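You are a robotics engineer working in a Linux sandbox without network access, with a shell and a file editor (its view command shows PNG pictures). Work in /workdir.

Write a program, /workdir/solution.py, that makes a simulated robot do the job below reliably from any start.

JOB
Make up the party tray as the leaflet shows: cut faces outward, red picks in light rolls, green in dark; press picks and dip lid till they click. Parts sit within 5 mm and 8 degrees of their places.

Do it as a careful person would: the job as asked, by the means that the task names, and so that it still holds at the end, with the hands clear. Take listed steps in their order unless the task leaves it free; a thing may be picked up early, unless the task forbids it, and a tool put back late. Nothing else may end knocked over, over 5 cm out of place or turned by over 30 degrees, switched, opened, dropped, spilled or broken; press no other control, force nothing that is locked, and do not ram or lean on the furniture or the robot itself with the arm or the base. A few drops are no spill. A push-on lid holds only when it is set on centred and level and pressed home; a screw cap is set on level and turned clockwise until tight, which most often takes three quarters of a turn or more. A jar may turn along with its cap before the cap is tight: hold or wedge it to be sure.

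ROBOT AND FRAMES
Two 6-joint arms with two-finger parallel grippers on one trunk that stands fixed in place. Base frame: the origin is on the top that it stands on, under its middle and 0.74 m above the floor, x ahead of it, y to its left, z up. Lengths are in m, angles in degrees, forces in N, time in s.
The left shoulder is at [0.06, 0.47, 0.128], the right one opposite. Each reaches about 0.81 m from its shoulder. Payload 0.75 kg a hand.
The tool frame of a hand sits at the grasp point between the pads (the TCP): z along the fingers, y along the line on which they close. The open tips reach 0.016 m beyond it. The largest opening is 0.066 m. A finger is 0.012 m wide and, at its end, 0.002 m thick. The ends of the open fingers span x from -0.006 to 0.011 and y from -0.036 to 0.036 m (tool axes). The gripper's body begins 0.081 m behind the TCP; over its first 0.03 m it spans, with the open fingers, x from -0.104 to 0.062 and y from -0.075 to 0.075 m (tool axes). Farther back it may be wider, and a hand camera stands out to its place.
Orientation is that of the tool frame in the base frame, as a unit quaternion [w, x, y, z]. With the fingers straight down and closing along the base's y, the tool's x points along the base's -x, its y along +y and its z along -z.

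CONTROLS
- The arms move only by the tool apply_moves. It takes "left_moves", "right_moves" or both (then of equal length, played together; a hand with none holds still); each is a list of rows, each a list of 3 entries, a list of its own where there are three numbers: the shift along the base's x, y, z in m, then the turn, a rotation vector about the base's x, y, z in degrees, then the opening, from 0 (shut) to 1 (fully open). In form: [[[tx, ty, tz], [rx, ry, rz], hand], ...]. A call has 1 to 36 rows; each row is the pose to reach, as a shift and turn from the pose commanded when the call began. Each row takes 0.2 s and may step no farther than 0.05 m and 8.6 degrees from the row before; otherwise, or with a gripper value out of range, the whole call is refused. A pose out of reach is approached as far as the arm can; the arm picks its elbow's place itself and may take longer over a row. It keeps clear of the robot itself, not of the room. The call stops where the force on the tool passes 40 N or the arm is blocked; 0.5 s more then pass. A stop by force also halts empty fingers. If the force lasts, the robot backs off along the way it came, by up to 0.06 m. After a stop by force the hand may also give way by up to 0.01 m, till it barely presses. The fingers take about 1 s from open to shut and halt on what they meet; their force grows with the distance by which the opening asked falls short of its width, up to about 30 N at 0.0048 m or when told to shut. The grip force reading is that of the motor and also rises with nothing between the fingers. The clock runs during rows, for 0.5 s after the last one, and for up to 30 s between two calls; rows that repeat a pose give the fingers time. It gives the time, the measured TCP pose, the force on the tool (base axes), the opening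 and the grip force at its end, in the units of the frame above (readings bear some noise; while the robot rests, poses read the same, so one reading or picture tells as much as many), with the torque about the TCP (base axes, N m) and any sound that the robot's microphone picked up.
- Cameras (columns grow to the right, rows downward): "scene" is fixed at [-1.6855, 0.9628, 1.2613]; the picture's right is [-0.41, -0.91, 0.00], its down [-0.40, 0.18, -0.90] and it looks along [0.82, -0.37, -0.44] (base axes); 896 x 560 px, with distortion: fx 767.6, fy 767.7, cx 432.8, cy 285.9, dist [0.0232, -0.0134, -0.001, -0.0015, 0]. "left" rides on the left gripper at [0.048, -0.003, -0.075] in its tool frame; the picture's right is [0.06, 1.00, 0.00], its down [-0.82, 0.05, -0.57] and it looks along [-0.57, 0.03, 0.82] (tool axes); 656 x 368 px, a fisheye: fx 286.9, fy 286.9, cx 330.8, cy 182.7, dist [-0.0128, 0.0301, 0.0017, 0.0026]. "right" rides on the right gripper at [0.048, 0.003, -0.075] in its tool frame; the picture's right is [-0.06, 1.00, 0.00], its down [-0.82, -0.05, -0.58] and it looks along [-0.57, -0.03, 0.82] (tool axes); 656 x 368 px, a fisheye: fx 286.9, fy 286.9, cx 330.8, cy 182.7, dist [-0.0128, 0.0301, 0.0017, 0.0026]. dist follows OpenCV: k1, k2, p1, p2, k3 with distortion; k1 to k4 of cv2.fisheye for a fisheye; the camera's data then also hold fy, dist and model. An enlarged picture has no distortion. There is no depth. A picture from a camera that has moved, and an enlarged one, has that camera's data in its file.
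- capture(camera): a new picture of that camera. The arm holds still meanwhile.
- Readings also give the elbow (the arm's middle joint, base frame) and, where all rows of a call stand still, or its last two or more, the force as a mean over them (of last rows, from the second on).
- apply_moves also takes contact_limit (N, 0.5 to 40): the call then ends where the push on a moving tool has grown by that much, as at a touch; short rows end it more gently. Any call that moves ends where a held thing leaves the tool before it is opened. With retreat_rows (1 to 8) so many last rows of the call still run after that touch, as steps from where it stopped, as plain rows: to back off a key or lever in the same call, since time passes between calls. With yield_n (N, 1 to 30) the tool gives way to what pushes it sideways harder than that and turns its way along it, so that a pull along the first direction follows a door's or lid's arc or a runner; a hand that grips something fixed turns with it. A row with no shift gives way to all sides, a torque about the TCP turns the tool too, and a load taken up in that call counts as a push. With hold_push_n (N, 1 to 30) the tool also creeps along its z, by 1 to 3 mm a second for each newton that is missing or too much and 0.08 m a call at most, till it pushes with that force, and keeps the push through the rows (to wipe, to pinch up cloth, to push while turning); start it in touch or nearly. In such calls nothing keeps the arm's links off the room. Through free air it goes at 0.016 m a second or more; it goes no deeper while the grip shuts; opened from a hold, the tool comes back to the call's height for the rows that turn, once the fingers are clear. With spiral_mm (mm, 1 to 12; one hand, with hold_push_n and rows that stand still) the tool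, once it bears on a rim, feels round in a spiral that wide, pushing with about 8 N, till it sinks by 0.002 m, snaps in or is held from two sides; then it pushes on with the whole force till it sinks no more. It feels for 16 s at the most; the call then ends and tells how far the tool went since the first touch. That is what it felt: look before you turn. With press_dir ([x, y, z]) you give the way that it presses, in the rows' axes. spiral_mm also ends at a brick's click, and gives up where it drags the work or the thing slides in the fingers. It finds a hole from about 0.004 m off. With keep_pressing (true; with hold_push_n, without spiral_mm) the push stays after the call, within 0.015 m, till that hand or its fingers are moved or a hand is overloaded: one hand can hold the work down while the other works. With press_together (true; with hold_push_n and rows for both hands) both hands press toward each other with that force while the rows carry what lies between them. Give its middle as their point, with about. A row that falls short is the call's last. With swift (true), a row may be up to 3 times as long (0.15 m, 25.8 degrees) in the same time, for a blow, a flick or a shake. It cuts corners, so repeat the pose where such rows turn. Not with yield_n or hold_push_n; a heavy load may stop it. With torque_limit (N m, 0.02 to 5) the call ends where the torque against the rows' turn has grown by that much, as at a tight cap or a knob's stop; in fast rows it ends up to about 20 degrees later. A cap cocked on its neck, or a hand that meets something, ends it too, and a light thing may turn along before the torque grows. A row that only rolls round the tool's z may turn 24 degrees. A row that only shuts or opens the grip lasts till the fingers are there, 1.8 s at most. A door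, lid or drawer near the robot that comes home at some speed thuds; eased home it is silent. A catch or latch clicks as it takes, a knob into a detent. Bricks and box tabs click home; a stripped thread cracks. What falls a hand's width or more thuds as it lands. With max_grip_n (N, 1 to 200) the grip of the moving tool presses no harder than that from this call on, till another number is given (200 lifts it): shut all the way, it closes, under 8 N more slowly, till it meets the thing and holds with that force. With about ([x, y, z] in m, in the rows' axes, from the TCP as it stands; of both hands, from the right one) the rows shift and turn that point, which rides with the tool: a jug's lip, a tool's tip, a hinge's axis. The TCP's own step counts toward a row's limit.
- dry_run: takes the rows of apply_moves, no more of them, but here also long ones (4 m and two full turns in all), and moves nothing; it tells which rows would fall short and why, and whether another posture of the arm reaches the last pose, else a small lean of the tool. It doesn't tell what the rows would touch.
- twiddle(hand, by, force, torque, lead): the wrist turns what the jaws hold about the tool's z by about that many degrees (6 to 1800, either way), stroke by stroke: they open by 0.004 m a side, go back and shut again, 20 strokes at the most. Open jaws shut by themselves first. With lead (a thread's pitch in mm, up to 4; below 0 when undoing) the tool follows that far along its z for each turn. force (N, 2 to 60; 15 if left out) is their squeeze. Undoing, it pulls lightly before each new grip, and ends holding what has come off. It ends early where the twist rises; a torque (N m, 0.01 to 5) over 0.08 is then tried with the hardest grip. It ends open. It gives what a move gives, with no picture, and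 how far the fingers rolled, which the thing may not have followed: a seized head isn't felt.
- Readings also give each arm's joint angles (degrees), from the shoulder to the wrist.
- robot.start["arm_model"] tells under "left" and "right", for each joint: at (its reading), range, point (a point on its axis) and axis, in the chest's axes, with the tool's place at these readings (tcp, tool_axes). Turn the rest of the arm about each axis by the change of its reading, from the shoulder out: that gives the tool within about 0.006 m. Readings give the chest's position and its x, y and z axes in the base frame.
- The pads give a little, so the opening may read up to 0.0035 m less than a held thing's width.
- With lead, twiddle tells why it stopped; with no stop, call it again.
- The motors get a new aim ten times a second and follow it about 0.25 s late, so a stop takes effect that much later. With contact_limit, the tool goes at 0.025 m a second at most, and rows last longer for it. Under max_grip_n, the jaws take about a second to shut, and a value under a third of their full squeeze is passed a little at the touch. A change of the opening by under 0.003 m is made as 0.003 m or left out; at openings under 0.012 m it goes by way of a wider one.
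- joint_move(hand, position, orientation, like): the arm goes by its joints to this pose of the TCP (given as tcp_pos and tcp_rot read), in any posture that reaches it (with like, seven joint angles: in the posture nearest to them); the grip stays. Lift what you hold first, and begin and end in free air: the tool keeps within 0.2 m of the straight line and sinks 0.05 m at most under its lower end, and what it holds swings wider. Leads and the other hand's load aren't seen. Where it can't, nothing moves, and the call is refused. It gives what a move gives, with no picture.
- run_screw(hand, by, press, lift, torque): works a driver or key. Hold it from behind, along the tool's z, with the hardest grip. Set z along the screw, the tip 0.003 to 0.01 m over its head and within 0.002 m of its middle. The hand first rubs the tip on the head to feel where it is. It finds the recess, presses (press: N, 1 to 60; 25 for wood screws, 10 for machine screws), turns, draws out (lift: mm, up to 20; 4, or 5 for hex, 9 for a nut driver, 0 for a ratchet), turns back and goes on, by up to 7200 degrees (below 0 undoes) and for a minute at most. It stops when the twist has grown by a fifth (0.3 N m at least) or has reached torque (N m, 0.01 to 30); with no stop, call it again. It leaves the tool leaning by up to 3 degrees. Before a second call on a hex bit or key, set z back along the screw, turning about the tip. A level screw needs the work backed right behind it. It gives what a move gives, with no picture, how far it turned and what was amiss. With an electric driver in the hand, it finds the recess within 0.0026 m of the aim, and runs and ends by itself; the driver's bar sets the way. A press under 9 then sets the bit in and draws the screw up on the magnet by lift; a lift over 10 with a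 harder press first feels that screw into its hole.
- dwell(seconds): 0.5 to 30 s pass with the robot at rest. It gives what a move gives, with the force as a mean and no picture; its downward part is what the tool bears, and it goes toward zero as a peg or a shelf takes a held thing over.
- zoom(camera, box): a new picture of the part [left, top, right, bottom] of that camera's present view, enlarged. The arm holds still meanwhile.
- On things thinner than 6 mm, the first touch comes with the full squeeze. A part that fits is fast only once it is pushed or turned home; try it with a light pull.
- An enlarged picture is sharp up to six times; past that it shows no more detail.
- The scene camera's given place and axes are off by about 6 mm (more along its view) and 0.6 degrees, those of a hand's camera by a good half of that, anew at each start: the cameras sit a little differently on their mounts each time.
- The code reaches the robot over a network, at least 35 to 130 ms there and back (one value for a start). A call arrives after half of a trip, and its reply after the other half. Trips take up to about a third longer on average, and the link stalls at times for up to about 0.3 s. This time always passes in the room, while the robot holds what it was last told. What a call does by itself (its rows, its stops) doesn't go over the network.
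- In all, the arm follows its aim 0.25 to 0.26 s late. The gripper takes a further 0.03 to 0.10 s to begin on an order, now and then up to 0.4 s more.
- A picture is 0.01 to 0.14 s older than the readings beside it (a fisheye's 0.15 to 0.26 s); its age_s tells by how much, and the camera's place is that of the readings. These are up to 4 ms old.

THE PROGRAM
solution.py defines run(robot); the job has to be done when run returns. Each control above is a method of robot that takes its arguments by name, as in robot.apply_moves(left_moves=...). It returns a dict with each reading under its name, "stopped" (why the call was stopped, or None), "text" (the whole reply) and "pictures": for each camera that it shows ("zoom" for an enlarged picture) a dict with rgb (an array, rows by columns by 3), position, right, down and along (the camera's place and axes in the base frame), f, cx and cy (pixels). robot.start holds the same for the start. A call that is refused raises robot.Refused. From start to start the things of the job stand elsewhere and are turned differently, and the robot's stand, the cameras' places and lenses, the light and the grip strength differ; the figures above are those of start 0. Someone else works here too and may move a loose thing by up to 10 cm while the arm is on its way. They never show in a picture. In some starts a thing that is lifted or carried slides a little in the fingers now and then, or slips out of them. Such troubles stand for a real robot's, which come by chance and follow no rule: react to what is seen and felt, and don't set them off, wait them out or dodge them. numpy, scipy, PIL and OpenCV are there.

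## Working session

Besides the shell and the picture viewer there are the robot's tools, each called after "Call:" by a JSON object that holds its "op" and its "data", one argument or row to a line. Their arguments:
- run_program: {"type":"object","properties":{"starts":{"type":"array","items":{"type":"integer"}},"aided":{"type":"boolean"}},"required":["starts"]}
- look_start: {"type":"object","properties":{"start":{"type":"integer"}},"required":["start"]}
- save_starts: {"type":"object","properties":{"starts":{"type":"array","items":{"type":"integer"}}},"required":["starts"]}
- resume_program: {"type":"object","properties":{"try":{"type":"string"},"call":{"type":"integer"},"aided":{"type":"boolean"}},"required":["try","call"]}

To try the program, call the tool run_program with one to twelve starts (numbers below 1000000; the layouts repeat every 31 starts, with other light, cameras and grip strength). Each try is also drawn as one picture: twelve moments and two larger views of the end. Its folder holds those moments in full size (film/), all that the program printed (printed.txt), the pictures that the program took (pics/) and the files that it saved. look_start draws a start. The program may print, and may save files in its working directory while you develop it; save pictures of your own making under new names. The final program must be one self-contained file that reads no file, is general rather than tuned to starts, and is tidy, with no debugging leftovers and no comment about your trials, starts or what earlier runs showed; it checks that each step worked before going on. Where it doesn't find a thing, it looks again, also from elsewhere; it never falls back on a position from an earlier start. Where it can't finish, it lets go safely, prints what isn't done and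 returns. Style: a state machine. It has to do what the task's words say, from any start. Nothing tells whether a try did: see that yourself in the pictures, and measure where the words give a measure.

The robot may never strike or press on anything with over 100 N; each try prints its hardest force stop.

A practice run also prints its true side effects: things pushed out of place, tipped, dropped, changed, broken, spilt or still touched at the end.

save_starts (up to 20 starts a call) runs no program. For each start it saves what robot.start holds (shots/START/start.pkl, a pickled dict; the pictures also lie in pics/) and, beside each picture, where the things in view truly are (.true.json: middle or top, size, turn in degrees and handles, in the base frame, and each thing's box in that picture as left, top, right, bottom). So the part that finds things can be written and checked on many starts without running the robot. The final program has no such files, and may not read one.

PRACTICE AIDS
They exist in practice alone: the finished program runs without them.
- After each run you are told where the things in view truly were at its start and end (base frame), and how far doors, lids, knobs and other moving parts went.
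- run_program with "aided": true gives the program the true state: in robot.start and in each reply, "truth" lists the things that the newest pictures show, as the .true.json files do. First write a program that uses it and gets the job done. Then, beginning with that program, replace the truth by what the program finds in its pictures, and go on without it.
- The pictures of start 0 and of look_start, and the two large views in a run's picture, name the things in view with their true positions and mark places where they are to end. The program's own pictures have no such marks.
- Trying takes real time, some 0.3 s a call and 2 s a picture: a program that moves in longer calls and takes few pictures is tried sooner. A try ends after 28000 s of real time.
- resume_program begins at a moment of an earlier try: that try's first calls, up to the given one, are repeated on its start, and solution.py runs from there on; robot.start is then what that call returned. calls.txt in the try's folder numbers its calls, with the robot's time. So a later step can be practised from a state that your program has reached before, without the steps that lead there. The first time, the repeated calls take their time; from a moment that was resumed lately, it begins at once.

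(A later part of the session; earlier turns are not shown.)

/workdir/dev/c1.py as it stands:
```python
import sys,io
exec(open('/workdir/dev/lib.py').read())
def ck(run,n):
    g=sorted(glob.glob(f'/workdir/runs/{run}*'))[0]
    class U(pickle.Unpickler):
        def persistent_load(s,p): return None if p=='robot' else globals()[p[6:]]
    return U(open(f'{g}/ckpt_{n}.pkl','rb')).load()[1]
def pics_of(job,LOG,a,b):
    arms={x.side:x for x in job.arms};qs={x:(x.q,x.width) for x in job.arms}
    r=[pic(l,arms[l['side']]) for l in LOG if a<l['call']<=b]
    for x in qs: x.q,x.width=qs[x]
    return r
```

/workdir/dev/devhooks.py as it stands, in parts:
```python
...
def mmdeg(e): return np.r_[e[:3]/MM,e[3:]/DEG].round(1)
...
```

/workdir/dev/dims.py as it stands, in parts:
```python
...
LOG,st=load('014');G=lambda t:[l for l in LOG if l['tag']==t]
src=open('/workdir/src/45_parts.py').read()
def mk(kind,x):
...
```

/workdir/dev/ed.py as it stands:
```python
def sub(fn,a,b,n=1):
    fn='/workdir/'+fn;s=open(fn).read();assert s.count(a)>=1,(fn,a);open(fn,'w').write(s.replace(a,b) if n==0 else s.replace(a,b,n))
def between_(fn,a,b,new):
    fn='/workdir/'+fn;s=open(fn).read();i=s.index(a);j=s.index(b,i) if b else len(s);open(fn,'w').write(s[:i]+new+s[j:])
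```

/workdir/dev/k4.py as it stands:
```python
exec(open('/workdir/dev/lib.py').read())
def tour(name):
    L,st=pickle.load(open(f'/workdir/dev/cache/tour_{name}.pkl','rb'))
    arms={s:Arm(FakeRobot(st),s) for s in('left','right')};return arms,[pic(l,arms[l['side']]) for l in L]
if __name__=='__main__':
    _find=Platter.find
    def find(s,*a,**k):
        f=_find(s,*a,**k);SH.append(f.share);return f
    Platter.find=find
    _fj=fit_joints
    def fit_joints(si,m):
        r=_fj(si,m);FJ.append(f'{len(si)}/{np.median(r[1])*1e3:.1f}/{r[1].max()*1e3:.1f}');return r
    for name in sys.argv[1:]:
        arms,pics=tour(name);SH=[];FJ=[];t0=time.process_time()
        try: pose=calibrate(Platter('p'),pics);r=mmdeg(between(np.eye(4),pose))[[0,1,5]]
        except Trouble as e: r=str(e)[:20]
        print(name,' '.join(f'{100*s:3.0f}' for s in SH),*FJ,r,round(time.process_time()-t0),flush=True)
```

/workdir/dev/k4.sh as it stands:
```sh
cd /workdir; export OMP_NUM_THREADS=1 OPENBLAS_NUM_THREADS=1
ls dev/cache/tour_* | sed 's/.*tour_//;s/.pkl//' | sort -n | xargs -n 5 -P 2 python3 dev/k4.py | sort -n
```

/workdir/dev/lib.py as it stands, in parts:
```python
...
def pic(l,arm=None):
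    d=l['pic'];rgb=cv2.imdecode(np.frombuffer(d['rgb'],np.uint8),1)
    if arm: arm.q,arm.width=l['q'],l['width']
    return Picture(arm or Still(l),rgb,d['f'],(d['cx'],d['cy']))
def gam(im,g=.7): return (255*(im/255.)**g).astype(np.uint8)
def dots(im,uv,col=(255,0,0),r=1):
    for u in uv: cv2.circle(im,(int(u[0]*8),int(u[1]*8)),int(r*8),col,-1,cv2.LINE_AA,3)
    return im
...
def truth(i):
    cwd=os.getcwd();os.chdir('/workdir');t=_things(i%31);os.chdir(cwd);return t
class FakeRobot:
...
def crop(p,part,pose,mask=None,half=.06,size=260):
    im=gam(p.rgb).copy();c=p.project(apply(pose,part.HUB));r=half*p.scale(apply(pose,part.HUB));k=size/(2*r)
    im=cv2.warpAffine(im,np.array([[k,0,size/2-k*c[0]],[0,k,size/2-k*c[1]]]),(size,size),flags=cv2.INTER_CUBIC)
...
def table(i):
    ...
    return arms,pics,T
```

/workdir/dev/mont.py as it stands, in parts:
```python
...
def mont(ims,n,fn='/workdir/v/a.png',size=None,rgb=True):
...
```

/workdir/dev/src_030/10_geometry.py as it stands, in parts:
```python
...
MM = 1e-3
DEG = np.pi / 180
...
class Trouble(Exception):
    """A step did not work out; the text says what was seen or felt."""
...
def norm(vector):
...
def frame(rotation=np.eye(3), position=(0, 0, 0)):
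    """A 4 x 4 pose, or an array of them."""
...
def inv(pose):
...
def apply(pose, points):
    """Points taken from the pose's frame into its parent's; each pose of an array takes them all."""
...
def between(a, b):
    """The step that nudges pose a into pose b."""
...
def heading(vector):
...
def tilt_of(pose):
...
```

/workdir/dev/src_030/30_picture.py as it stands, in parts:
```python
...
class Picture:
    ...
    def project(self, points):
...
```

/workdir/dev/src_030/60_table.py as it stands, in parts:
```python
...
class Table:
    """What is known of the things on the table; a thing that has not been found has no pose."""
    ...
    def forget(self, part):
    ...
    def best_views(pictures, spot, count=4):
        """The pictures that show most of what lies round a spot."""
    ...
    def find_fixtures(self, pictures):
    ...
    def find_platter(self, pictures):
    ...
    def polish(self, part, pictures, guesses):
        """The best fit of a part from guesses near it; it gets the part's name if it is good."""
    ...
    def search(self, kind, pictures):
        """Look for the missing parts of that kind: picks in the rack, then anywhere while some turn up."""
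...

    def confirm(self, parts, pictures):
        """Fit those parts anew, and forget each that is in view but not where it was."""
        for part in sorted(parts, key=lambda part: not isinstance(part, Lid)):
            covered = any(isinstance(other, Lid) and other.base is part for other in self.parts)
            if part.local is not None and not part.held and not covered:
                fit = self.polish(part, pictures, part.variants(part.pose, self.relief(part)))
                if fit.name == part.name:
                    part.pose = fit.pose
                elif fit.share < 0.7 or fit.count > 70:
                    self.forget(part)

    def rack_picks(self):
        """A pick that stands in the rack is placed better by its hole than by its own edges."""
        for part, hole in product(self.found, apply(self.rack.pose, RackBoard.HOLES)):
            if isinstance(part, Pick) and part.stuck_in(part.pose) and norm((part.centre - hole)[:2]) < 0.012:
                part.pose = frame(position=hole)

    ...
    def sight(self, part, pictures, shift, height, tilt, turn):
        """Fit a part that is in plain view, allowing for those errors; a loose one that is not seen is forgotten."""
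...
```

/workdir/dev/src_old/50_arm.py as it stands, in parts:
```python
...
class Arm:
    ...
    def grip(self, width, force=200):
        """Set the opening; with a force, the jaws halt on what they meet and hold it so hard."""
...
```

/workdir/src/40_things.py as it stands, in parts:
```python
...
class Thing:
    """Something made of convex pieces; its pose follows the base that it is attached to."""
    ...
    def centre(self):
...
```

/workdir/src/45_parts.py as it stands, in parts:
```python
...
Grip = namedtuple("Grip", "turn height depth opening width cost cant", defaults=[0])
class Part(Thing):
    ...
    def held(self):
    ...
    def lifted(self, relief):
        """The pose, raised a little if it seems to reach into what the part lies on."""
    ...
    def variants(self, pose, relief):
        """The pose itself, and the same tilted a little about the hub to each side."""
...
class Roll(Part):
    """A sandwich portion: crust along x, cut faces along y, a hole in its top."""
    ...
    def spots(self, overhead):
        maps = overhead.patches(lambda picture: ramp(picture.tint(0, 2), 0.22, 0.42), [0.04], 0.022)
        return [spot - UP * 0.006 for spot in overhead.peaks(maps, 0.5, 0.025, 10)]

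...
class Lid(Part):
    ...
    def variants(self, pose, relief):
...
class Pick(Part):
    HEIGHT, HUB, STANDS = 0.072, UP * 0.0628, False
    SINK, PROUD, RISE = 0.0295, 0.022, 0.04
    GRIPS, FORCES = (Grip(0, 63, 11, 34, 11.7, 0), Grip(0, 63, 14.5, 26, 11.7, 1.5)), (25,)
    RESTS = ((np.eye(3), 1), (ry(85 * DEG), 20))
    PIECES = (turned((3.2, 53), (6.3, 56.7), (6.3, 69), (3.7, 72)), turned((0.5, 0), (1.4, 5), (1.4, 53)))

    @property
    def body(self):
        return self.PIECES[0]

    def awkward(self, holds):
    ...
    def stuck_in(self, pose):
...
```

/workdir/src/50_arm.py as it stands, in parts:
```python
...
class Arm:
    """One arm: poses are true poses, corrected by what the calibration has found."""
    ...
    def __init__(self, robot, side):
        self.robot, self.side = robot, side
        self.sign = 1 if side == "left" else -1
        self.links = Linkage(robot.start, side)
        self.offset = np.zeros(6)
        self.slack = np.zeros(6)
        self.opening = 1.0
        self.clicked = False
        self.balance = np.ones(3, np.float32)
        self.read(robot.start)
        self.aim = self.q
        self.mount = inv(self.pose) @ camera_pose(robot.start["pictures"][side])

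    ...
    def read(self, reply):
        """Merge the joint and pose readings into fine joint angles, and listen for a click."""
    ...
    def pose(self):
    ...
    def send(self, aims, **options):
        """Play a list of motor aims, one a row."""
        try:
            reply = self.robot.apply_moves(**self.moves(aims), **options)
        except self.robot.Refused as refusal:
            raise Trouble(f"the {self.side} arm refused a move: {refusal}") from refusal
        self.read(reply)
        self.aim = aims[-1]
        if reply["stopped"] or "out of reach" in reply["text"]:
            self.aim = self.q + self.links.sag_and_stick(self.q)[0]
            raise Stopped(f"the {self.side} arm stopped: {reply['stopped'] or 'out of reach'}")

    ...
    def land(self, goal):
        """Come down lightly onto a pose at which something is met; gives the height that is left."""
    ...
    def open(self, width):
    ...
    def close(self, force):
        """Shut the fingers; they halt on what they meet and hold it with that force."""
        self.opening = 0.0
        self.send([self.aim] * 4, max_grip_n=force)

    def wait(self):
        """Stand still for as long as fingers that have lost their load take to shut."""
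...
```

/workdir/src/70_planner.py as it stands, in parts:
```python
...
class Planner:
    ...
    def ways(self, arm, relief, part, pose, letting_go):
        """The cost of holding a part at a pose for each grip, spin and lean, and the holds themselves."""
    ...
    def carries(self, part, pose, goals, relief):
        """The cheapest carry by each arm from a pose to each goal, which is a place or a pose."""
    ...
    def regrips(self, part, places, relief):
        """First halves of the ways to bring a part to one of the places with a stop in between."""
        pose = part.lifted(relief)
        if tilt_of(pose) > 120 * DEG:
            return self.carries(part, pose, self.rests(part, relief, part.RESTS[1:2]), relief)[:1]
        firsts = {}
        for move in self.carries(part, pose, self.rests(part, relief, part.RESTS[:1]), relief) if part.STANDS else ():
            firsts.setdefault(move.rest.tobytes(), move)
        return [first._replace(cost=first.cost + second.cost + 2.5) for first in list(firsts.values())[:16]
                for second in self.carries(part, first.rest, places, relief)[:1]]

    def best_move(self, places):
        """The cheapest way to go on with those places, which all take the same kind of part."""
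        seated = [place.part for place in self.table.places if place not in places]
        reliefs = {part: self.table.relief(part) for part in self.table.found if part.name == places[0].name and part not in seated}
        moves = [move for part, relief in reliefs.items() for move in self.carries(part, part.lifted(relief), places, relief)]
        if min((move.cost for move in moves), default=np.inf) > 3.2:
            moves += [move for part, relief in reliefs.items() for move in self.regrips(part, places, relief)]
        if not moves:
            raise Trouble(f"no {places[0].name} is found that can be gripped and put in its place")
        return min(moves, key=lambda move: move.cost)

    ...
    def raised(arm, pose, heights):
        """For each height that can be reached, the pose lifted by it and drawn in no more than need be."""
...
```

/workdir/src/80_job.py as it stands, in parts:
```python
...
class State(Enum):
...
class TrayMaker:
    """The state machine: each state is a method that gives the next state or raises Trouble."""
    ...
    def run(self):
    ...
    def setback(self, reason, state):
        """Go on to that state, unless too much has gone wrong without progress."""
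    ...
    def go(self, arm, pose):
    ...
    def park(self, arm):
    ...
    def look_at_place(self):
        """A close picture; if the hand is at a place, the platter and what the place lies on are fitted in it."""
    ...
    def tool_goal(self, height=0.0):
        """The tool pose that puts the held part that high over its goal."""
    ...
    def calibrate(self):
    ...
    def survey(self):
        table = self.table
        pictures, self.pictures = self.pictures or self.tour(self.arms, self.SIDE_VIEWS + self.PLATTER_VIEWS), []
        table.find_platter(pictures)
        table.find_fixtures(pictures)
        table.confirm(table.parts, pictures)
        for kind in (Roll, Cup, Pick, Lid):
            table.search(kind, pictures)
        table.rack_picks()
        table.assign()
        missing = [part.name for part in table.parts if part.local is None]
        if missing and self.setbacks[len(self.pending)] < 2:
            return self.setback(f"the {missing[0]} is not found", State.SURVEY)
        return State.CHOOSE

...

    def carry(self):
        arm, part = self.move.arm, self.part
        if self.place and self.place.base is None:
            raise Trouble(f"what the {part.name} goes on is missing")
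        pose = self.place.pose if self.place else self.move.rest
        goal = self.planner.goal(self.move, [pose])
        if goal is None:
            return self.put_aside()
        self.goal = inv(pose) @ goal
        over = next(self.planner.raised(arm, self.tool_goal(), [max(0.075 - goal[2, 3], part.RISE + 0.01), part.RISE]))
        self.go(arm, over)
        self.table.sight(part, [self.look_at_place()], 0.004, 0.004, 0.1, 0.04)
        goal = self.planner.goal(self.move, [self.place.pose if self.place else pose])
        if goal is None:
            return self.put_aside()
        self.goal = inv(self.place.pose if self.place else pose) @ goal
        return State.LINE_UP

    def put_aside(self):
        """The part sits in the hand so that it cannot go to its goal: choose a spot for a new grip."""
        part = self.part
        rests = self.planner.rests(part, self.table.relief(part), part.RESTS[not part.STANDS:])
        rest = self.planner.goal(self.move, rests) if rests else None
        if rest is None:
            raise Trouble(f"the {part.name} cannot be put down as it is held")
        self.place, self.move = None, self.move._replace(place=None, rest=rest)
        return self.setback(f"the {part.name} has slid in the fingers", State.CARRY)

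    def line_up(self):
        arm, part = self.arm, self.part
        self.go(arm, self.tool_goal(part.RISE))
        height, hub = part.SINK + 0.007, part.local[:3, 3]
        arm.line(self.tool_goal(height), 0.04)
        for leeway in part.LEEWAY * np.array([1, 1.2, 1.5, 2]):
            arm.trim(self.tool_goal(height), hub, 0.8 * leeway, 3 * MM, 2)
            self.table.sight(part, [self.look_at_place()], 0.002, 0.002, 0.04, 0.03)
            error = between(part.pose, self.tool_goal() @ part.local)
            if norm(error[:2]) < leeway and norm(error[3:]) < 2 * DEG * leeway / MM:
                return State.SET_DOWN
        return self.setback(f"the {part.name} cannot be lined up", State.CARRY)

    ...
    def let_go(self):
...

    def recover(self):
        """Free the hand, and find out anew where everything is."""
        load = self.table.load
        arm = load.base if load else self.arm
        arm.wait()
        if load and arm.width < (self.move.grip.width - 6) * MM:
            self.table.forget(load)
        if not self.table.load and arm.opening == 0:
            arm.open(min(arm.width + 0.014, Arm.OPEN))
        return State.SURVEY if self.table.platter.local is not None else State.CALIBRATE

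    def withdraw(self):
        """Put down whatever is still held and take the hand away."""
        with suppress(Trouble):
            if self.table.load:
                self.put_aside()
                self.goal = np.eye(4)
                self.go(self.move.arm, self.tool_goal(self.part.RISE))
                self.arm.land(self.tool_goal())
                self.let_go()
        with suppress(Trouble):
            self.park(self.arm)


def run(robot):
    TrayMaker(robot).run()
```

```bash
cd /workdir && cat src/35_overhead.py && cat > dev/q1.py <<'EOF'
exec(open('/workdir/dev/c1.py').read())
for run,n in(('032_start55',568),('032_start59',617)):
    j=ck(run,n);T,PL=j.table,j.planner
    part=[p for p in T.found if isinstance(p,Pick) and tilt_of(p.pose)>.5][0]
    print(run,part.name,part.centre,part.pose[:3,2])
    relief=T.relief(part);places=[p for p in j.pending if p.name==part.name]
    t0=time.process_time()
    for arm in j.arms:
        take,holds=PL.ways(arm,relief,part,part.lifted(relief),False)
        put=PL.ways(arm,relief,part,places[0].pose,True)[0]
        print(arm.side,'take',[(g,l*5,round(take[g,:,l].min(),1)) for g in range(2) for l in range(72) if np.isfinite(take[g,:,l]).any()])
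        print(arm.side,'put',[(g,l*5,round(put[g,:,l].min(),1)) for g in range(2) for l in range(72) if np.isfinite(put[g,:,l]).any()])
    print(time.process_time()-t0)
    rests=PL.rests(part,relief,part.RESTS[1:]);print(len(rests),np.unique(np.round([apply(r,part.HUB) for r in rests],3),axis=0))
    t0=time.process_time()
    for r in rests[:20]:
        m=PL.carries(part,r,places,relief);print(round(heading(r[:3,2])/DEG),[(x.arm.side,round(x.cost,1)) for x in m],end=' | ')
    print(time.process_time()-t0)
EOF
python3 dev/q1.py | sed 's/np.float64//g'
```

```text
# ---------------------------------------------------- the table from above

class Grid:
    """Square cells over the table top; a map's rows run along y and its columns along x."""

    CELL, CORNER, SIZE = 0.002, np.array([-0.06, -0.62]), (420, 620)
    GROUND = np.stack(np.meshgrid(*map(np.arange, SIZE)), -1) * CELL + CORNER

    def cells(self, points):
        """Row and column of the cell under each point."""
        index = np.clip(np.rint((points[..., :2] - self.CORNER) / self.CELL).astype(int), 0, np.array(self.SIZE) - 1)
        return index[..., 1], index[..., 0]

    def disc(self, radius):
        offsets = np.arange(-int(radius / self.CELL + 0.01), int(radius / self.CELL + 0.01) + 1) * self.CELL
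        return (np.hypot(offsets, offsets[:, None]) <= radius + 1e-4).astype(np.float32)


class Relief(Grid):
    """The height of everything on the table, in one map for each of the margins kept round it."""

    MARGINS = np.array([0, 2, 4, 6, 10, 16, 24]) * MM

    def __init__(self, solids):
        top = np.zeros(self.SIZE[::-1], np.float32)
        for solid in solids:
            window = tuple(slice(index.min(), index.max() + 1) for index in self.cells(solid))
            ground, sides, faces = self.GROUND[window], ConvexHull(solid[:, :2]).equations, ConvexHull(solid).equations
            faces = faces[faces[:, 2] > 0.05]
            inside = (ground @ sides[:, :2].T + sides[:, 2]).max(2) < self.CELL / 4
            height = (-(ground @ faces[:, :2].T + faces[:, 3]) / faces[:, 2]).min(2)
            top[window] = np.maximum(top[window], inside * height)
        self.tops = np.dstack([cv2.dilate(top, np.uint8(self.disc(margin))) for margin in self.MARGINS])

    def under(self, points, margin=0.0):
        """The greatest height within that margin of each point."""
        return self.tops[self.cells(points)][..., np.sum(self.MARGINS <= margin) - 1]

    def room(self, points, caution=1.0):
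        """How many of the margins each set of points keeps: 0 if a point lies inside something.

        Caution is the share of a margin that a point also has to keep from what lies under it.
        """
        above = points[..., 2:] - self.tops[self.cells(points)]
        return (above > np.multiply.outer(caution, self.MARGINS)).all(-2).sum(-1)


class Overhead(Grid):
    """Maps of the table top, each merged from several pictures at one height."""

    def __init__(self, masks, relief):
        self.masks, self.relief = masks, relief
        self.worths = {}
        for picture in masks:
            away = np.dstack([self.GROUND - picture.eye[:2], np.full(self.SIZE[::-1], 0.03 - picture.eye[2])])
            distance = norm(away)
            fair = np.clip((-away[..., 2] / distance - 0.55) / 0.25, 0, 1) * np.clip((0.7 - distance) / 0.2, 0, 1)
            self.worths[picture] = np.float32(fair * (away @ picture.camera[:3, 2] > 0))

    def flat(self, picture, image, height):
        """The image as it falls on a level plane."""
        lens = np.array([[picture.f, 0, picture.centre[0]], [0, picture.f, picture.centre[1]], [0, 0, 1]])
        plane = np.c_[np.eye(3)[:, :2] * self.CELL, np.r_[self.CORNER, height] - picture.eye]
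        return cv2.warpPerspective(image, lens @ picture.camera[:3, :3].T @ plane, self.SIZE,
                                   flags=cv2.INTER_LINEAR | cv2.WARP_INVERSE_MAP)

    def worth(self, picture, height):
        """How well the picture shows each cell: 0 where it is hidden, far off or seen at a slant."""
        return self.worths[picture] * self.flat(picture, self.masks[picture], height)

    def patches(self, marks, heights, radius):
        """For each height, how fully a level disc is marked in all the pictures that see it."""
        disc = self.disc(radius) / self.disc(radius).sum()
        marked = {picture: marks(picture) for picture in self.masks}
        scores = {}
        for height in heights:
            worths = {picture: self.worth(picture, height) for picture in marked}
            total = sum(worths[picture] * self.flat(picture, image, height) for picture, image in marked.items())
            scores[height] = cv2.filter2D(total, -1, disc) / (cv2.filter2D(sum(worths.values()), -1, disc) + 0.1)
        return scores

    def rings(self, heights, inner, outer):
        """For each height, how nearly the edges round a cell close to a circle between those radii."""
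        band = self.disc(outer)
        offsets = np.arange(len(band)) - len(band) // 2
        spoke = offsets + 1j * offsets[:, None]
        band = band * (np.abs(spoke) * self.CELL > inner) * np.exp(2j * np.angle(spoke))
        arcs = [band * (np.cos(np.angle(spoke) - turn) > np.cos(np.pi / 8)) for turn in turns(8)]
        scores = {}
        for height in heights:
            total = weight = 0
            for picture in self.masks:
                worth = cv2.erode(self.worth(picture, height), np.ones((5, 5)))
                flat = np.log(cv2.GaussianBlur(self.flat(picture, picture.grey, height), (0, 0), 0.7) + 8)
                slope = cv2.Sobel(flat, -1, 1, 0) + 1j * cv2.Sobel(flat, -1, 0, 1)
                total = total + worth * slope ** 2 / (np.abs(slope) ** 2 + 0.1 ** 2)
                weight = weight + worth
            edges = total / (weight + 0.2)
            along = [sum(cv2.filter2D(np.float32(part(edges)), -1, np.float32(part(arc) / np.abs(arc).sum()))
                         for part in (np.real, np.imag)) for arc in arcs]
            scores[height] = np.sort(along, 0)[:4].mean(0)
        return scores

    def peaks(self, scores, least, radius, count):
        """The best points of those maps where there is room on the table for a thing of that radius."""
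        floor = self.relief.under(self.GROUND, 0.8 * radius)
        stack = np.array([score * (floor < height + 0.008) for height, score in scores.items()])
        score = stack.max(0) * (np.abs(self.GROUND - [0.39, 0]) < [0.36, 0.58]).all(2)
        for _ in range(count):
            cell = np.unravel_index(score.argmax(), score.shape)
            if score[cell] < least:
                return
            yield np.r_[self.GROUND[cell], list(scores)[stack[:, cell[0], cell[1]].argmax()]]
            score[norm(self.GROUND - self.GROUND[cell]) < radius + 0.015] = 0


032_start55 red pick [ 0.481 -0.159  0.007] [-0.515  0.843  0.153]
left take []
left put [(0, 0, (1.0)), (0, 5, (0.0)), (0, 10, (0.0)), (0, 15, (0.1)), (0, 20, (0.2)), (0, 25, (0.4)), (0, 30, (0.5)), (0, 35, (0.7)), (0, 40, (0.9)), (0, 45, (1.2)), (0, 50, (1.5)), (0, 55, (1.8)), (0, 305, (1.8)), (0, 310, (1.5)), (0, 315, (1.6)), (0, 320, (2.0)), (0, 325, (2.2)), (0, 330, (2.0)), (0, 335, (1.9)), (0, 340, (1.7)), (0, 345, (1.2)), (0, 350, (0.5)), (0, 355, (0.0)), (1, 0, (2.2)), (1, 5, (0.8)), (1, 10, (0.8)), (1, 15, (0.9)), (1, 20, (1.0)), (1, 25, (1.1)), (1, 30, (1.3)), (1, 35, (1.5)), (1, 40, (1.7)), (1, 45, (1.9)), (1, 50, (2.2)), (1, 55, (2.6)), (1, 305, (2.6)), (1, 310, (2.2)), (1, 315, (2.2)), (1, 320, (2.5)), (1, 325, (2.9)), (1, 330, (2.8)), (1, 335, (2.6)), (1, 340, (2.5)), (1, 345, (2.0)), (1, 350, (1.3)), (1, 355, (0.8))]
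right take [(0, 85, (1.5)), (0, 90, (0.2)), (0, 95, (0.1)), (0, 100, (0.4)), (0, 260, (0.4)), (0, 265, (0.1)), (0, 270, (0.0)), (0, 275, (0.0)), (0, 280, (0.0)), (0, 285, (0.7)), (1, 80, (2.5)), (1, 85, (1.5)), (1, 90, (1.0)), (1, 95, (0.9)), (1, 100, (1.0)), (1, 105, (1.2)), (1, 110, (1.5)), (1, 115, (4.5)), (1, 250, (1.5)), (1, 255, (1.2)), (1, 260, (1.0)), (1, 265, (0.9)), (1, 270, (0.8)), (1, 275, (0.8)), (1, 280, (0.8)), (1, 285, (1.5)), (1, 290, (6.9))]
right put [(0, 25, (2.2)), (0, 30, (0.6)), (0, 35, (0.8)), (0, 40, (1.0)), (0, 45, (1.3)), (0, 50, (1.6)), (0, 55, (1.9)), (0, 305, (2.1)), (0, 310, (1.6)), (0, 315, (1.7)), (0, 320, (2.0)), (0, 325, (2.4)), (0, 330, (2.3)), (0, 335, (3.1)), (1, 25, (2.8)), (1, 30, (1.3)), (1, 35, (1.5)), (1, 40, (1.8)), (1, 45, (2.0)), (1, 50, (2.3)), (1, 55, (2.6)), (1, 305, (2.8)), (1, 310, (2.3)), (1, 315, (2.3)), (1, 320, (2.6)), (1, 325, (3.2)), (1, 330, (2.8)), (1, 335, (3.8))]
0.17967841900000003
100 [[ 0.15  -0.08   0.007]
 [ 0.15   0.     0.007]
 [ 0.15   0.08   0.007]
 [ 0.15   0.16   0.007]
 [ 0.21  -0.14   0.007]]
0 [('left', (4.1)), ('right', (4.4))] | 18 [('left', (3.9)), ('right', (4.0))] | 36 [('left', (3.7)), ('right', (4.7))] | 54 [('left', (3.7))] | 72 [('left', (3.8))] | 90 [('left', (5.5))] | 108 [('left', (6.1))] | 126 [] | 144 [] | 162 [] | 180 [] | -162 [] | -144 [] | -126 [] | -108 [('right', (6.7))] | -90 [('right', (6.0))] | -72 [('right', (4.0))] | -54 [('right', (3.8))] | -36 [('right', (3.8)), ('left', (4.5))] | -18 [('left', (4.1)), ('right', (4.4))] | 3.591104432
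032_start59 red pick [ 0.507 -0.092  0.004] [ 0.626  0.779 -0.039]
left take []
left put [(0, 0, (0.0)), (0, 5, (0.0)), (0, 10, (0.1)), (0, 15, (0.1)), (0, 20, (0.2)), (0, 25, (0.4)), (0, 30, (0.6)), (0, 35, (0.8)), (0, 40, (1.0)), (0, 45, (1.3)), (0, 50, (1.6)), (0, 55, (1.9)), (0, 305, (1.9)), (0, 310, (1.6)), (0, 315, (1.7)), (0, 320, (2.0)), (0, 325, (2.3)), (0, 330, (2.1)), (0, 335, (1.9)), (0, 340, (1.7)), (0, 345, (1.2)), (0, 350, (0.5)), (0, 355, (0.0)), (1, 0, (0.8)), (1, 5, (0.8)), (1, 10, (0.8)), (1, 15, (0.9)), (1, 20, (1.0)), (1, 25, (1.1)), (1, 30, (1.3)), (1, 35, (1.5)), (1, 40, (1.7)), (1, 45, (2.0)), (1, 50, (2.3)), (1, 55, (2.6)), (1, 305, (2.6)), (1, 310, (2.3)), (1, 315, (2.2)), (1, 320, (2.6)), (1, 325, (3.0)), (1, 330, (2.8)), (1, 335, (2.6)), (1, 340, (2.5)), (1, 345, (2.0)), (1, 350, (1.3)), (1, 355, (0.8))]
right take []
right put [(0, 30, (0.6)), (0, 35, (0.8)), (0, 40, (1.0)), (0, 45, (1.3)), (0, 50, (1.6)), (0, 55, (1.9)), (0, 305, (2.1)), (0, 310, (1.7)), (0, 315, (1.7)), (0, 320, (2.0)), (0, 325, (2.4)), (0, 330, (2.1)), (0, 335, (3.0)), (1, 30, (1.3)), (1, 35, (1.5)), (1, 40, (1.7)), (1, 45, (2.0)), (1, 50, (2.3)), (1, 55, (2.6)), (1, 305, (2.8)), (1, 310, (2.4)), (1, 315, (2.2)), (1, 320, (2.6)), (1, 325, (3.1)), (1, 330, (2.8)), (1, 335, (3.8))]
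0.18988856200000015
100 [[ 0.13  -0.16   0.007]
 [ 0.15  -0.08   0.007]
 [ 0.15   0.     0.007]
 [ 0.15   0.08   0.007]
 [ 0.21   0.14   0.007]]
0 [('left', (6.9)), ('right', (7.1))] | 18 [('left', (5.4)), ('right', (5.6))] | 36 [('left', (4.1)), ('right', (4.7))] | 54 [('left', (4.0))] | 72 [('left', (3.9))] | 90 [('left', (5.7))] | 108 [('left', (6.4))] | 126 [] | 144 [] | 162 [] | 180 [] | -162 [] | -144 [] | -126 [] | -108 [('right', (7.1))] | -90 [('right', (6.4))] | -72 [('right', (4.0))] | -54 [('right', (4.1))] | -36 [('right', (4.3)), ('left', (4.7))] | -18 [('left', (5.4)), ('right', (5.6))] | 4.298305859
```

```bash
cd /workdir && cat > /tmp/e.py <<'EOF'
exec(open('/workdir/dev/ed.py').read())
# arm: notice a lost load
sub('src/50_arm.py','''        self.clicked = False
        self.balance''','''        self.clicked = self.dropped = False
        self.balance''')
sub('src/50_arm.py','''        self.aim = aims[-1]
        if reply''','''        self.aim = aims[-1]
        self.dropped |= "left the tool" in reply["text"]
        if reply''')
sub('src/50_arm.py','''        self.opening = 0.0
        self.send([self.aim] * 4''','''        self.opening, self.dropped = 0.0, False
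        self.send([self.aim] * 4''')
between_('src/80_job.py','''    def recover(self):''','''def run(robot)''','''    def recover(self):
        """Free the hand, and find out anew where everything is; a pick that is still held stays in it."""
        load = self.table.load
        arm = load.base if load else self.arm
        if load and not arm.dropped:
            arm.wait()
        if load and (arm.dropped or arm.width < (self.move.grip.width - 6) * MM):
            self.table.forget(load)
        elif load and load.STANDS:
            with suppress(Trouble):
                self.lay_down()
        if not self.table.load and arm.opening == 0:
            arm.open(min(arm.width + 0.014, Arm.OPEN))
        return State.SURVEY if self.table.platter.local is not None else State.CALIBRATE

    def lay_down(self):
        """Put what is held on a free spot, by feel alone."""
        self.put_aside()
        self.goal = np.eye(4)
        self.go(self.move.arm, self.tool_goal(self.part.RISE))
        self.arm.land(self.tool_goal())
        self.let_go()

    def withdraw(self):
        """Put down whatever is still held and take the hand away."""
        with suppress(Trouble):
            if self.table.load:
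                self.lay_down()
        with suppress(Trouble):
            self.park(self.arm)


''')
# put_aside no longer counts the setback itself
between_('src/80_job.py','''    def carry(self):''','''    def line_up(self):''','''    def carry(self):
        arm, part = self.move.arm, self.part
        if self.place and self.place.base is None:
            raise Trouble(f"what the {part.name} goes on is missing")
        if self.choose_goal():
            heights = max(0.075 - (self.tool_goal() @ part.local)[2, 3], part.RISE + 0.01), part.RISE
            self.go(arm, next(self.planner.raised(arm, self.tool_goal(), heights)))
            self.table.sight(part, [self.look_at_place()], 0.004, 0.004, 0.1, 0.04)
            if self.choose_goal():
                return State.LINE_UP
        self.put_aside()
        return self.setback(f"the {part.name} has slid in the fingers", State.CARRY)

    def choose_goal(self):
        """Choose how to turn the held part at its place or rest; False if no way suits how it is held."""
        pose = self.place.pose if self.place else self.move.rest
        goal = self.planner.goal(self.move, [pose])
        self.goal = None if goal is None else inv(pose) @ goal
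        return goal is not None

    def put_aside(self):
        """Choose a spot where the held part can be put down for a new grip."""
        part = self.part
        rests = self.planner.rests(part, self.table.relief(part), part.stable_rest())
        rest = self.planner.goal(self.move, rests) if rests else None
        if rest is None:
            raise Trouble(f"the {part.name} cannot be put down as it is held")
        self.place, self.move, self.goal = None, self.move._replace(place=None, rest=rest), np.eye(4)

''')
sub('src/80_job.py','''        self.put_aside()
        self.goal = np.eye(4)
''','''        self.put_aside()
''')
sub('src/80_job.py','''part.stable_rest())''','''part.RESTS[not part.STANDS:])''')
between_('src/70_planner.py','''        firsts = {}
''','''    def best_move''','''        firsts, rests = {}, part.RESTS[:1] if part.STANDS else () if part.stuck_in(pose) else part.RESTS[1:]
        for move in self.carries(part, pose, self.rests(part, relief, rests), relief):
            firsts.setdefault(move.rest.tobytes(), move)
        return [first._replace(cost=first.cost + second.cost + 2.5) for first in list(firsts.values())[:60]
                for second in self.carries(part, first.rest, places, relief)[:1]]

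''')
sub('src/45_parts.py','''Grip(0, 63, 14.5, 26, 11.7, 1.5)), (25,)''','''Grip(0, 63, 14.5, 26, 11.7, 1.5), Grip(0, 63, 14.5, 19, 11.7, 4)), (25,)''')
sub('src/45_parts.py','''[0.04], 0.022)''','''[0.04, 0.095], 0.022)''')
EOF
python3 /tmp/e.py; cat > dev/q2.py <<'EOF'
exec(open('/workdir/dev/c1.py').read())
for run,n in(('032_start55',568),('032_start59',617),('032_start59',651)):
    j=ck(run,n);T,PL=j.table,j.planner
    part=[p for p in T.found if isinstance(p,Pick) and tilt_of(p.pose)>.5][0]
    print(run,part.name,part.centre,part.pose[:3,2])
    places=[p for p in j.pending if p.name==part.name]
    t0=time.process_time()
    try: m=PL.best_move(places);print(m.arm.side,m.cost,part.GRIPS.index(m.grip),m.rest)
    except Trouble as e: print(e)
    print(time.process_time()-t0)
EOF
python3 dev/q2.py
```

```text
032_start55 red pick [ 0.481 -0.159  0.007] [-0.515  0.843  0.153]
right 6.2555650972534735 0 [[-0.071 -0.588 -0.806  0.201]
 [ 0.051 -0.809  0.586  0.043]
 [-0.996  0.     0.087  0.001]
 [ 0.     0.     0.     1.   ]]
23.958662525
032_start59 red pick [ 0.507 -0.092  0.004] [ 0.626  0.779 -0.039]
right 16.556729784058163 2 [[-0.071 -0.588 -0.806  0.201]
 [ 0.051 -0.809  0.586  0.043]
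 [-0.996  0.     0.087  0.001]
 [ 0.     0.     0.     1.   ]]
26.089335216000002
032_start59 red pick [ 0.505 -0.092  0.005] [ 0.621  0.783 -0.047]
right 16.543019784006997 2 [[ 0.051 -0.809  0.586  0.113]
 [ 0.071  0.588  0.806 -0.131]
 [-0.996  0.     0.087  0.001]
 [ 0.     0.     0.     1.   ]]
25.773031595000006
```

```bash
cd /workdir && ls runs/032_start56/ckpt* | tr '\n' ' '; cat > dev/q3.py <<'EOF'
exec(open('/workdir/dev/c1.py').read())
j=ck('032_start56',307 if os.path.exists('/workdir/runs/032_start56/ckpt_307.pkl') else 308);T=j.table
LOG,st=load('032_start56');pics=pics_of(j,LOG,308,341);print(len(pics))
T.find_platter(pics)
_ex=Table.explain
def explain(s,part,spot,*a):
    f=_ex(s,part,spot,*a);print('  spot',spot,f.name,round(f.share,2),f.count,apply(f.pose,part.HUB),round(tilt_of(f.pose)/DEG));return f
Table.explain=explain
show_=lambda:[print(p.name,None if p.local is None else p.centre) for p in T.parts if isinstance(p,Roll)]
T.search(Roll,pics);show_()
T.confirm(T.parts,pics);show_()
T.search(Roll,pics);show_()
bv=T.best_views(pics,np.array([.29,-.02,.06]),6);R=Roll('x')
mont([crop(p,R,frame(position=[.295,-.02,.03]),half=.09,size=330) for p in bv],3)
EOF
python3 dev/q3.py
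```

```text
runs/032_start56/ckpt_110.pkl runs/032_start56/ckpt_140.pkl runs/032_start56/ckpt_160.pkl runs/032_start56/ckpt_183.pkl runs/032_start56/ckpt_197.pkl runs/032_start56/ckpt_198.pkl runs/032_start56/ckpt_199.pkl runs/032_start56/ckpt_201.pkl runs/032_start56/ckpt_234.pkl runs/032_start56/ckpt_261.pkl runs/032_start56/ckpt_262.pkl runs/032_start56/ckpt_286.pkl runs/032_start56/ckpt_306.pkl runs/032_start56/ckpt_308.pkl runs/032_start56/ckpt_341.pkl runs/032_start56/ckpt_342.pkl runs/032_start56/ckpt_36.pkl runs/032_start56/ckpt_375.pkl runs/032_start56/ckpt_376.pkl runs/032_start56/ckpt_409.pkl runs/032_start56/ckpt_410.pkl runs/032_start56/ckpt_443.pkl runs/032_start56/ckpt_62.pkl runs/032_start56/ckpt_74.pkl runs/032_start56/ckpt_76.pkl 16
  spot [ 0.296 -0.016  0.089] light roll 0.84 307 [ 0.29  -0.023  0.088] 6
  spot [ 0.472 -0.336  0.034] None 0.29 94 [ 0.482 -0.325  0.03 ] 20
  spot [ 0.472 -0.378  0.034] None 0.34 103 [ 0.482 -0.369  0.031] 27
  spot [ 0.472 -0.294  0.034] None 0.35 94 [ 0.474 -0.298  0.045] 22
  spot [ 0.47  -0.42   0.034] None 0.36 123 [ 0.483 -0.432  0.031] 21
  spot [ 0.466 -0.254  0.034] None 0.4 114 [ 0.486 -0.239  0.036] 2
  spot [ 0.715 -0.486  0.084] None 0.74 50 [ 0.713 -0.484  0.083] 117
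  spot [ 0.724 -0.49   0.089] None 0.74 50 [ 0.713 -0.484  0.083] 117
  spot [0.708 0.564 0.089] None 0.3 25 [0.712 0.57  0.091] 11
  spot [ 0.436 -0.312  0.089] None 0.17 54 [ 0.434 -0.301  0.087] 23
  spot [ 0.699 -0.525  0.094] None 0.68 34 [ 0.706 -0.524  0.096] 7
  spot [ 0.686 -0.526  0.089] None 0.68 34 [ 0.706 -0.524  0.096] 7
light roll [ 0.298 -0.015  0.033]
light roll [ 0.29  -0.023  0.088]
light roll [0.43  0.062 0.032]
dark roll [0.42  0.229 0.038]
dark roll [0.223 0.466 0.033]
dark roll [0.522 0.271 0.034]
light roll None
light roll [ 0.29  -0.023  0.088]
light roll [0.431 0.062 0.033]
dark roll [0.42  0.229 0.038]
dark roll [0.225 0.468 0.032]
dark roll [0.52  0.273 0.034]
  spot [ 0.472 -0.338  0.034] None 0.28 82 [ 0.482 -0.331  0.031] 21
  spot [ 0.47  -0.38   0.034] None 0.3 103 [ 0.481 -0.382  0.035] 20
  spot [ 0.47  -0.296  0.034] None 0.31 92 [ 0.473 -0.304  0.046] 22
  spot [ 0.47  -0.422  0.034] None 0.38 126 [ 0.483 -0.432  0.031] 21
  spot [ 0.468 -0.256  0.034] None 0.37 99 [ 0.476 -0.241  0.045] 21
  spot [ 0.715 -0.486  0.084] None 0.74 50 [ 0.713 -0.484  0.083] 117
  spot [ 0.724 -0.49   0.089] None 0.74 50 [ 0.713 -0.484  0.083] 117
  spot [0.708 0.564 0.089] None 0.3 25 [0.712 0.57  0.091] 11
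  spot [ 0.436 -0.318  0.089] None 0.19 63 [ 0.437 -0.309  0.086] 20
  spot [ 0.699 -0.525  0.094] None 0.68 34 [ 0.706 -0.524  0.096] 7
  spot [ 0.686 -0.526  0.089] None 0.68 34 [ 0.706 -0.524  0.096] 7
  spot [ 0.704 -0.338  0.09 ] None 0.36 32 [ 0.709 -0.337  0.088] 9
  spot [ 0.698 -0.348  0.089] None 0.43 53 [ 0.704 -0.338  0.09 ] 7
light roll None
light roll [ 0.29  -0.023  0.088]
light roll [0.431 0.062 0.033]
dark roll [0.42  0.229 0.038]
dark roll [0.225 0.468 0.032]
dark roll [0.52  0.273 0.034]
```

View /workdir/v/a.png

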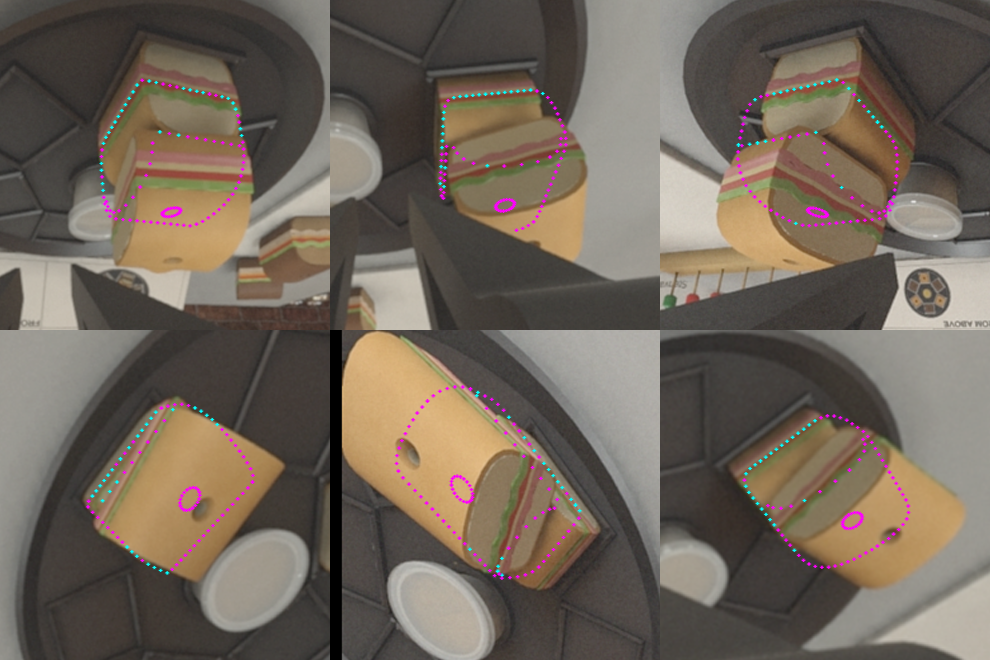

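```bash
cd /workdir && cat > /tmp/e.py <<'EOF'
exec(open('/workdir/dev/ed.py').read())
between_('src/60_table.py','''    def confirm(self''','''    def rack_picks''','''    def is_covered(self, part):
        """Whether another part lies on top of this one and hides it."""
        overs = [other.centre - part.centre for other in self.found if not isinstance(other, Pick)]
        return any(norm(over[:2]) < 0.03 and over[2] > 0.01 for over in overs)

    def confirm(self, parts, pictures):
        """Fit those parts anew, upper ones first, and forget each that is in view but not where it was."""
        parts = [part for part in self.found if part in parts and not part.held]
        for part in sorted(parts, key=lambda part: (isinstance(part, Pick), -part.centre[2])):
            if part.local is not None and not self.is_covered(part):
                fit = self.polish(part, pictures, part.variants(part.pose, self.relief(part)))
                if fit.name == part.name:
                    part.pose = fit.pose
                elif fit.share < 0.7 or fit.count > 70:
                    self.forget(part)

''')
sub('src/35_overhead.py','''score * (floor < height + 0.008) for''','''score * (floor < height + 0.008) * (floor > height - 0.06) for''')
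sub('src/80_job.py','''        table.confirm(table.parts, pictures)
''','''        table.search(Roll, pictures)
        table.confirm(table.parts, pictures)
''')
EOF
python3 /tmp/e.py; python3 dev/q3.py | tail -14; cat dev/t3.py | head -40; cat dev/all8.sh
```

```text
dark roll [0.223 0.466 0.033]
dark roll [0.522 0.271 0.034]
light roll [ 0.298 -0.015  0.033]
light roll [ 0.29  -0.023  0.088]
light roll [0.431 0.062 0.033]
dark roll [0.42  0.229 0.038]
dark roll [0.225 0.468 0.032]
dark roll [0.52  0.273 0.034]
light roll [ 0.298 -0.015  0.033]
light roll [ 0.29  -0.023  0.088]
light roll [0.431 0.062 0.033]
dark roll [0.42  0.229 0.038]
dark roll [0.225 0.468 0.032]
dark roll [0.52  0.273 0.034]
exec(open('/workdir/dev/lib.py').read())
NM={'ham':'light roll','tur':'dark roll','hon':'dip cup','dip':'dip lid','bea':'pick'}
_ex=Table.explain
def _e(s,*a):
    f=_ex(s,*a);f.merit=s.merit(a[0],f);s.log.append(f);return f
Table.explain=_e
for i in map(int,sys.argv[1:]):
    arms,pics,pl=survey(f'013_start{i}');T=Table();T.platter=pl;t=time.time();T.find_fixtures(pics);print('START',i)
    tr=truth(i);sh=(pl.centre-[x for x in tr if 'platter' in x['name']][0]['centre'])*[1,1,0]
    for kind in eval(os.environ.get('K','Roll,Cup,Pick,Lid')):
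        t=time.time();T.log=[];T.search(kind,pics);print(kind.__name__,round(time.time()-t),'s',' '.join(f'{f.share:.2f}/{f.count}/{(f.name or "-")[0]}/{tilt_of(f.pose)/DEG:.0f}' for f in sorted(T.log,key=lambda f:-f.merit)[:8 if kind in(Roll,Pick) else 5]))
    if 'K' not in os.environ: pickle.dump(([p.local for p in T.parts],T.rack.pose,T.board.pose,T.leaflet.pose),open(f'/workdir/dev/cache/T{i}.pkl','wb'))
    for p in T.parts:
        if p.local is None:
            if 'K' not in os.environ: print('   MISSING',p.name)
            continue
        c=apply(p.pose,[0,0,p.HEIGHT/2])
        m=min((x for x in tr if NM.get(x['name'][:3],'-') in p.name),key=lambda x:norm(x['centre']+sh-c),default=None)
        if m and norm(m['centre']+sh-c)<.02:
            if norm(m['centre']+sh-c)>.0065 or abs(tilt_of(p.pose)/DEG-m['tilt'])>3: print('   ',p.name,((c-m['centre']-sh)*1e3).round(1),round(tilt_of(p.pose)/DEG),m['tilt'])
        elif 'pick' not in p.name: print('   ',p.name,'at',c,round(tilt_of(p.pose)/DEG))
export OMP_NUM_THREADS=1 OPENBLAS_NUM_THREADS=1; (python3 $1 0 1 6 8 >/tmp/a.txt 2>&1 & python3 $1 12 16 23 26 >/tmp/b.txt 2>&1; wait); cat /tmp/a.txt /tmp/b.txt
```

```bash
cd /workdir && cat > dev/k6.py <<'EOF'
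import sys
args=sys.argv[1:]
exec(open('/workdir/dev/k4.py').read().split("if __name__")[0])
NM={'ham':'light roll','tur':'dark roll','hon':'dip cup','dip':'dip lid','bea':'pick'}
for name in args:
    L,st=pickle.load(open(f'/workdir/dev/cache/tour_{name}.pkl','rb'));j=TrayMaker(FakeRobot(st));A={a.side:a for a in j.arms}
    pics=[pic(l,A[l['side']]) for l in L];T=j.table;t0=time.process_time()
    T.platter.pose=calibrate(T.platter,pics);j.pictures=pics;r=j.survey();out=[]
    tr=truth(int(name.split('_')[0]));sh=(T.platter.centre-[x for x in tr if 'platter' in x['name']][0]['centre'])*[1,1,0]
    for p in T.parts:
        if p.local is None: out.append('MISSING '+p.name);continue
        c=apply(p.pose,[0,0,p.HEIGHT/2])
        m=min((x for x in tr if NM.get(x['name'][:3],'-') in p.name),key=lambda x:norm(x['centre']+sh-c),default=None)
        if m and norm(m['centre']+sh-c)<.025:
            if norm(m['centre']+sh-c)>.013 or abs(tilt_of(p.pose)/DEG-m['tilt'])>6: out.append(f"{p.name} {((c-m['centre']-sh)*1e3).round()} {tilt_of(p.pose)/DEG:.0f}/{m['tilt']}")
        elif 'pick' not in p.name or abs(c[2]-.046)>.003: out.append(f'{p.name} at {c} {tilt_of(p.pose)/DEG:.0f}')
    print(name,round(time.process_time()-t0),'s',*out,flush=True)
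EOF
sed 's/k4.py/k6.py/;s/-n 5/-n 3/' dev/k4.sh > dev/k6.sh; time bash dev/k6.sh
```

```text
Still running in the background as job /tmp/bash_jobs.1000/5096ee42a583 (pid 27473).
```

```bash
cat /tmp/bash_jobs.1000/5096ee42a583/stdout /tmp/bash_jobs.1000/5096ee42a583/stderr | cut -c1-260
```

```text
0_0 40 s
1_0 56 s
3_0 43 s green pick [ 15. -16.  -8.] 47/2
4_0 43 s
5_0 38 s
6_0 41 s
8_0 40 s
12_0 39 s
16_0 53 s red pick [ 15. -14.  -6.] 77/2 green pick [  9.   6. -14.] 0/2
23_0 43 s
26_0 38 s
31_0 34 s
33_0 37 s
37_0 34 s
38_0 36 s
40_0 38 s
41_0 36 s
42_0 37 s
43_0 41 s
44_0 33 s
45_0 47 s
46_0 39 s
47_0 47 s red pick at [ 0.517 -0.492  0.018] 65 green pick [  9.   6. -14.] 0/2
48_0 40 s
49_0 54 s dark roll [-16.   6.   4.] 1/0 dark roll [-14.   1.   1.] 10/11 red pick at [ 0.481 -0.264  0.031] 0 green pick [  8.   7. -15.] 0/2 green pick at [ 0.486 -0.349  0.023] 0
50_0 40 s
51_0 39 s
51_1 38 s
51_2 41 s
51_3 38 s
52_0 42 s
53_0 40 s
54_0 37 s
58_0 39 s

real	12m17.556s
user	22m58.059s
sys	0m13.064s
```

```bash
cd /workdir && cat > dev/k7.py <<'EOF'
import sys
args=sys.argv[1:]
exec(open('/workdir/dev/k4.py').read().split("if __name__")[0])
ims=[]
for name in args:
    L,st=pickle.load(open(f'/workdir/dev/cache/tour_{name}.pkl','rb'));j=TrayMaker(FakeRobot(st));A={a.side:a for a in j.arms}
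    pics=[pic(l,A[l['side']]) for l in L];T=j.table
    T.platter.pose=calibrate(T.platter,pics);T.find_platter(pics)
    _f=Thing.fit
    def fit(s,*a,**k):
        r=_f(s,*a,**k)
        if isinstance(s,Board): print('  ',s.name,round(r.share,2),r.count,mmdeg(between(np.eye(4),a[0])),mmdeg(between(np.eye(4),r.pose)))
        return r
    Thing.fit=fit;T.find_fixtures(pics);Thing.fit=_f
    tr=truth(int(name.split('_')[0]));print(name,[(x['name'][:8],np.round(x['centre'],3),x['yaw']) for x in tr if 'board' in x['name'] or 'platter' in x['name']],T.platter.centre)
    print([(a.offset/DEG).round(1) for a in j.arms])
    for p in T.best_views(pics,apply(T.rack.pose,[.11,0,.03]),3):
        im=gam(p.rgb).copy();dots(im,p.project(apply(T.rack.pose,T.rack.RIM[0])),(255,0,255),1.5);dots(im,p.project(apply(T.rack.pose,T.rack.HOLES+Pick.HUB)),(0,255,255),2);ims.append(cv2.resize(im,(500,500),interpolation=cv2.INTER_AREA))
mont(ims,3)
EOF
python3 dev/k7.py 49_0 47_0 3_0
```

```text
   board with the picks 0.58 459 [340. 268.   0.   0.   0.   6.] [342.  269.5  -0.1   0.    0.    4.8]
   board 0.73 262 [ 308. -380.    0.    0.    0.    3.] [ 303.8 -378.7   -0.    -0.     0.     1.2]
49_0 [('party pl', array([ 0.381, -0.068,  0.008]), -93.0), ('cutting ', array([0.346, 0.263, 0.005]), -86.0), ('cutting ', array([ 0.355, -0.384,  0.016]), -90.0)] [ 0.385 -0.061  0.   ]
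[array([ 1.6, -0.1,  0.5, -1.1,  2.4,  1.2]), array([ 0.4, -0.3,  0.6,  1.8, -3.8, -3.5])]
   board with the picks 0.57 416 [372. 284.   0.   0.   0.   3.] [370.9 285.   -0.   -0.    0.    2.3]
   board 0.8 270 [ 316. -396.   -0.    0.    0.   -6.] [ 311.7 -399.1   -0.    -0.     0.    -5.5]
47_0 [('party pl', array([ 0.39 , -0.06 ,  0.008]), -90.0), ('cutting ', array([ 0.364, -0.41 ,  0.016]), -96.0)] [ 0.394 -0.055 -0.   ]
[array([ 0.5, -0.2,  0.1,  0.5,  0.6,  1.3]), array([-0.1, -0.2, -0. ,  2.1, -2.3,  4.1])]
   board with the picks 0.72 483 [ 340. -292.    0.    0.    0.    0.] [ 337.3 -290.6   -0.    -0.    -0.    -0.4]
   board 0.6 261 [324. 364.   0.   0.   0.   0.] [324.2 363.   -0.    0.    0.    0.8]
3_0 [('party pl', array([0.373, 0.026, 0.008]), -86.0), ('cutting ', array([ 0.346, -0.292,  0.016]), -91.0)] [ 0.365  0.028 -0.   ]
[array([-0.3,  0.1,  0. ,  1.2,  3.1,  0. ]), array([-0.8, -0.5,  0. ,  3.5,  2. , -1.8])]
```

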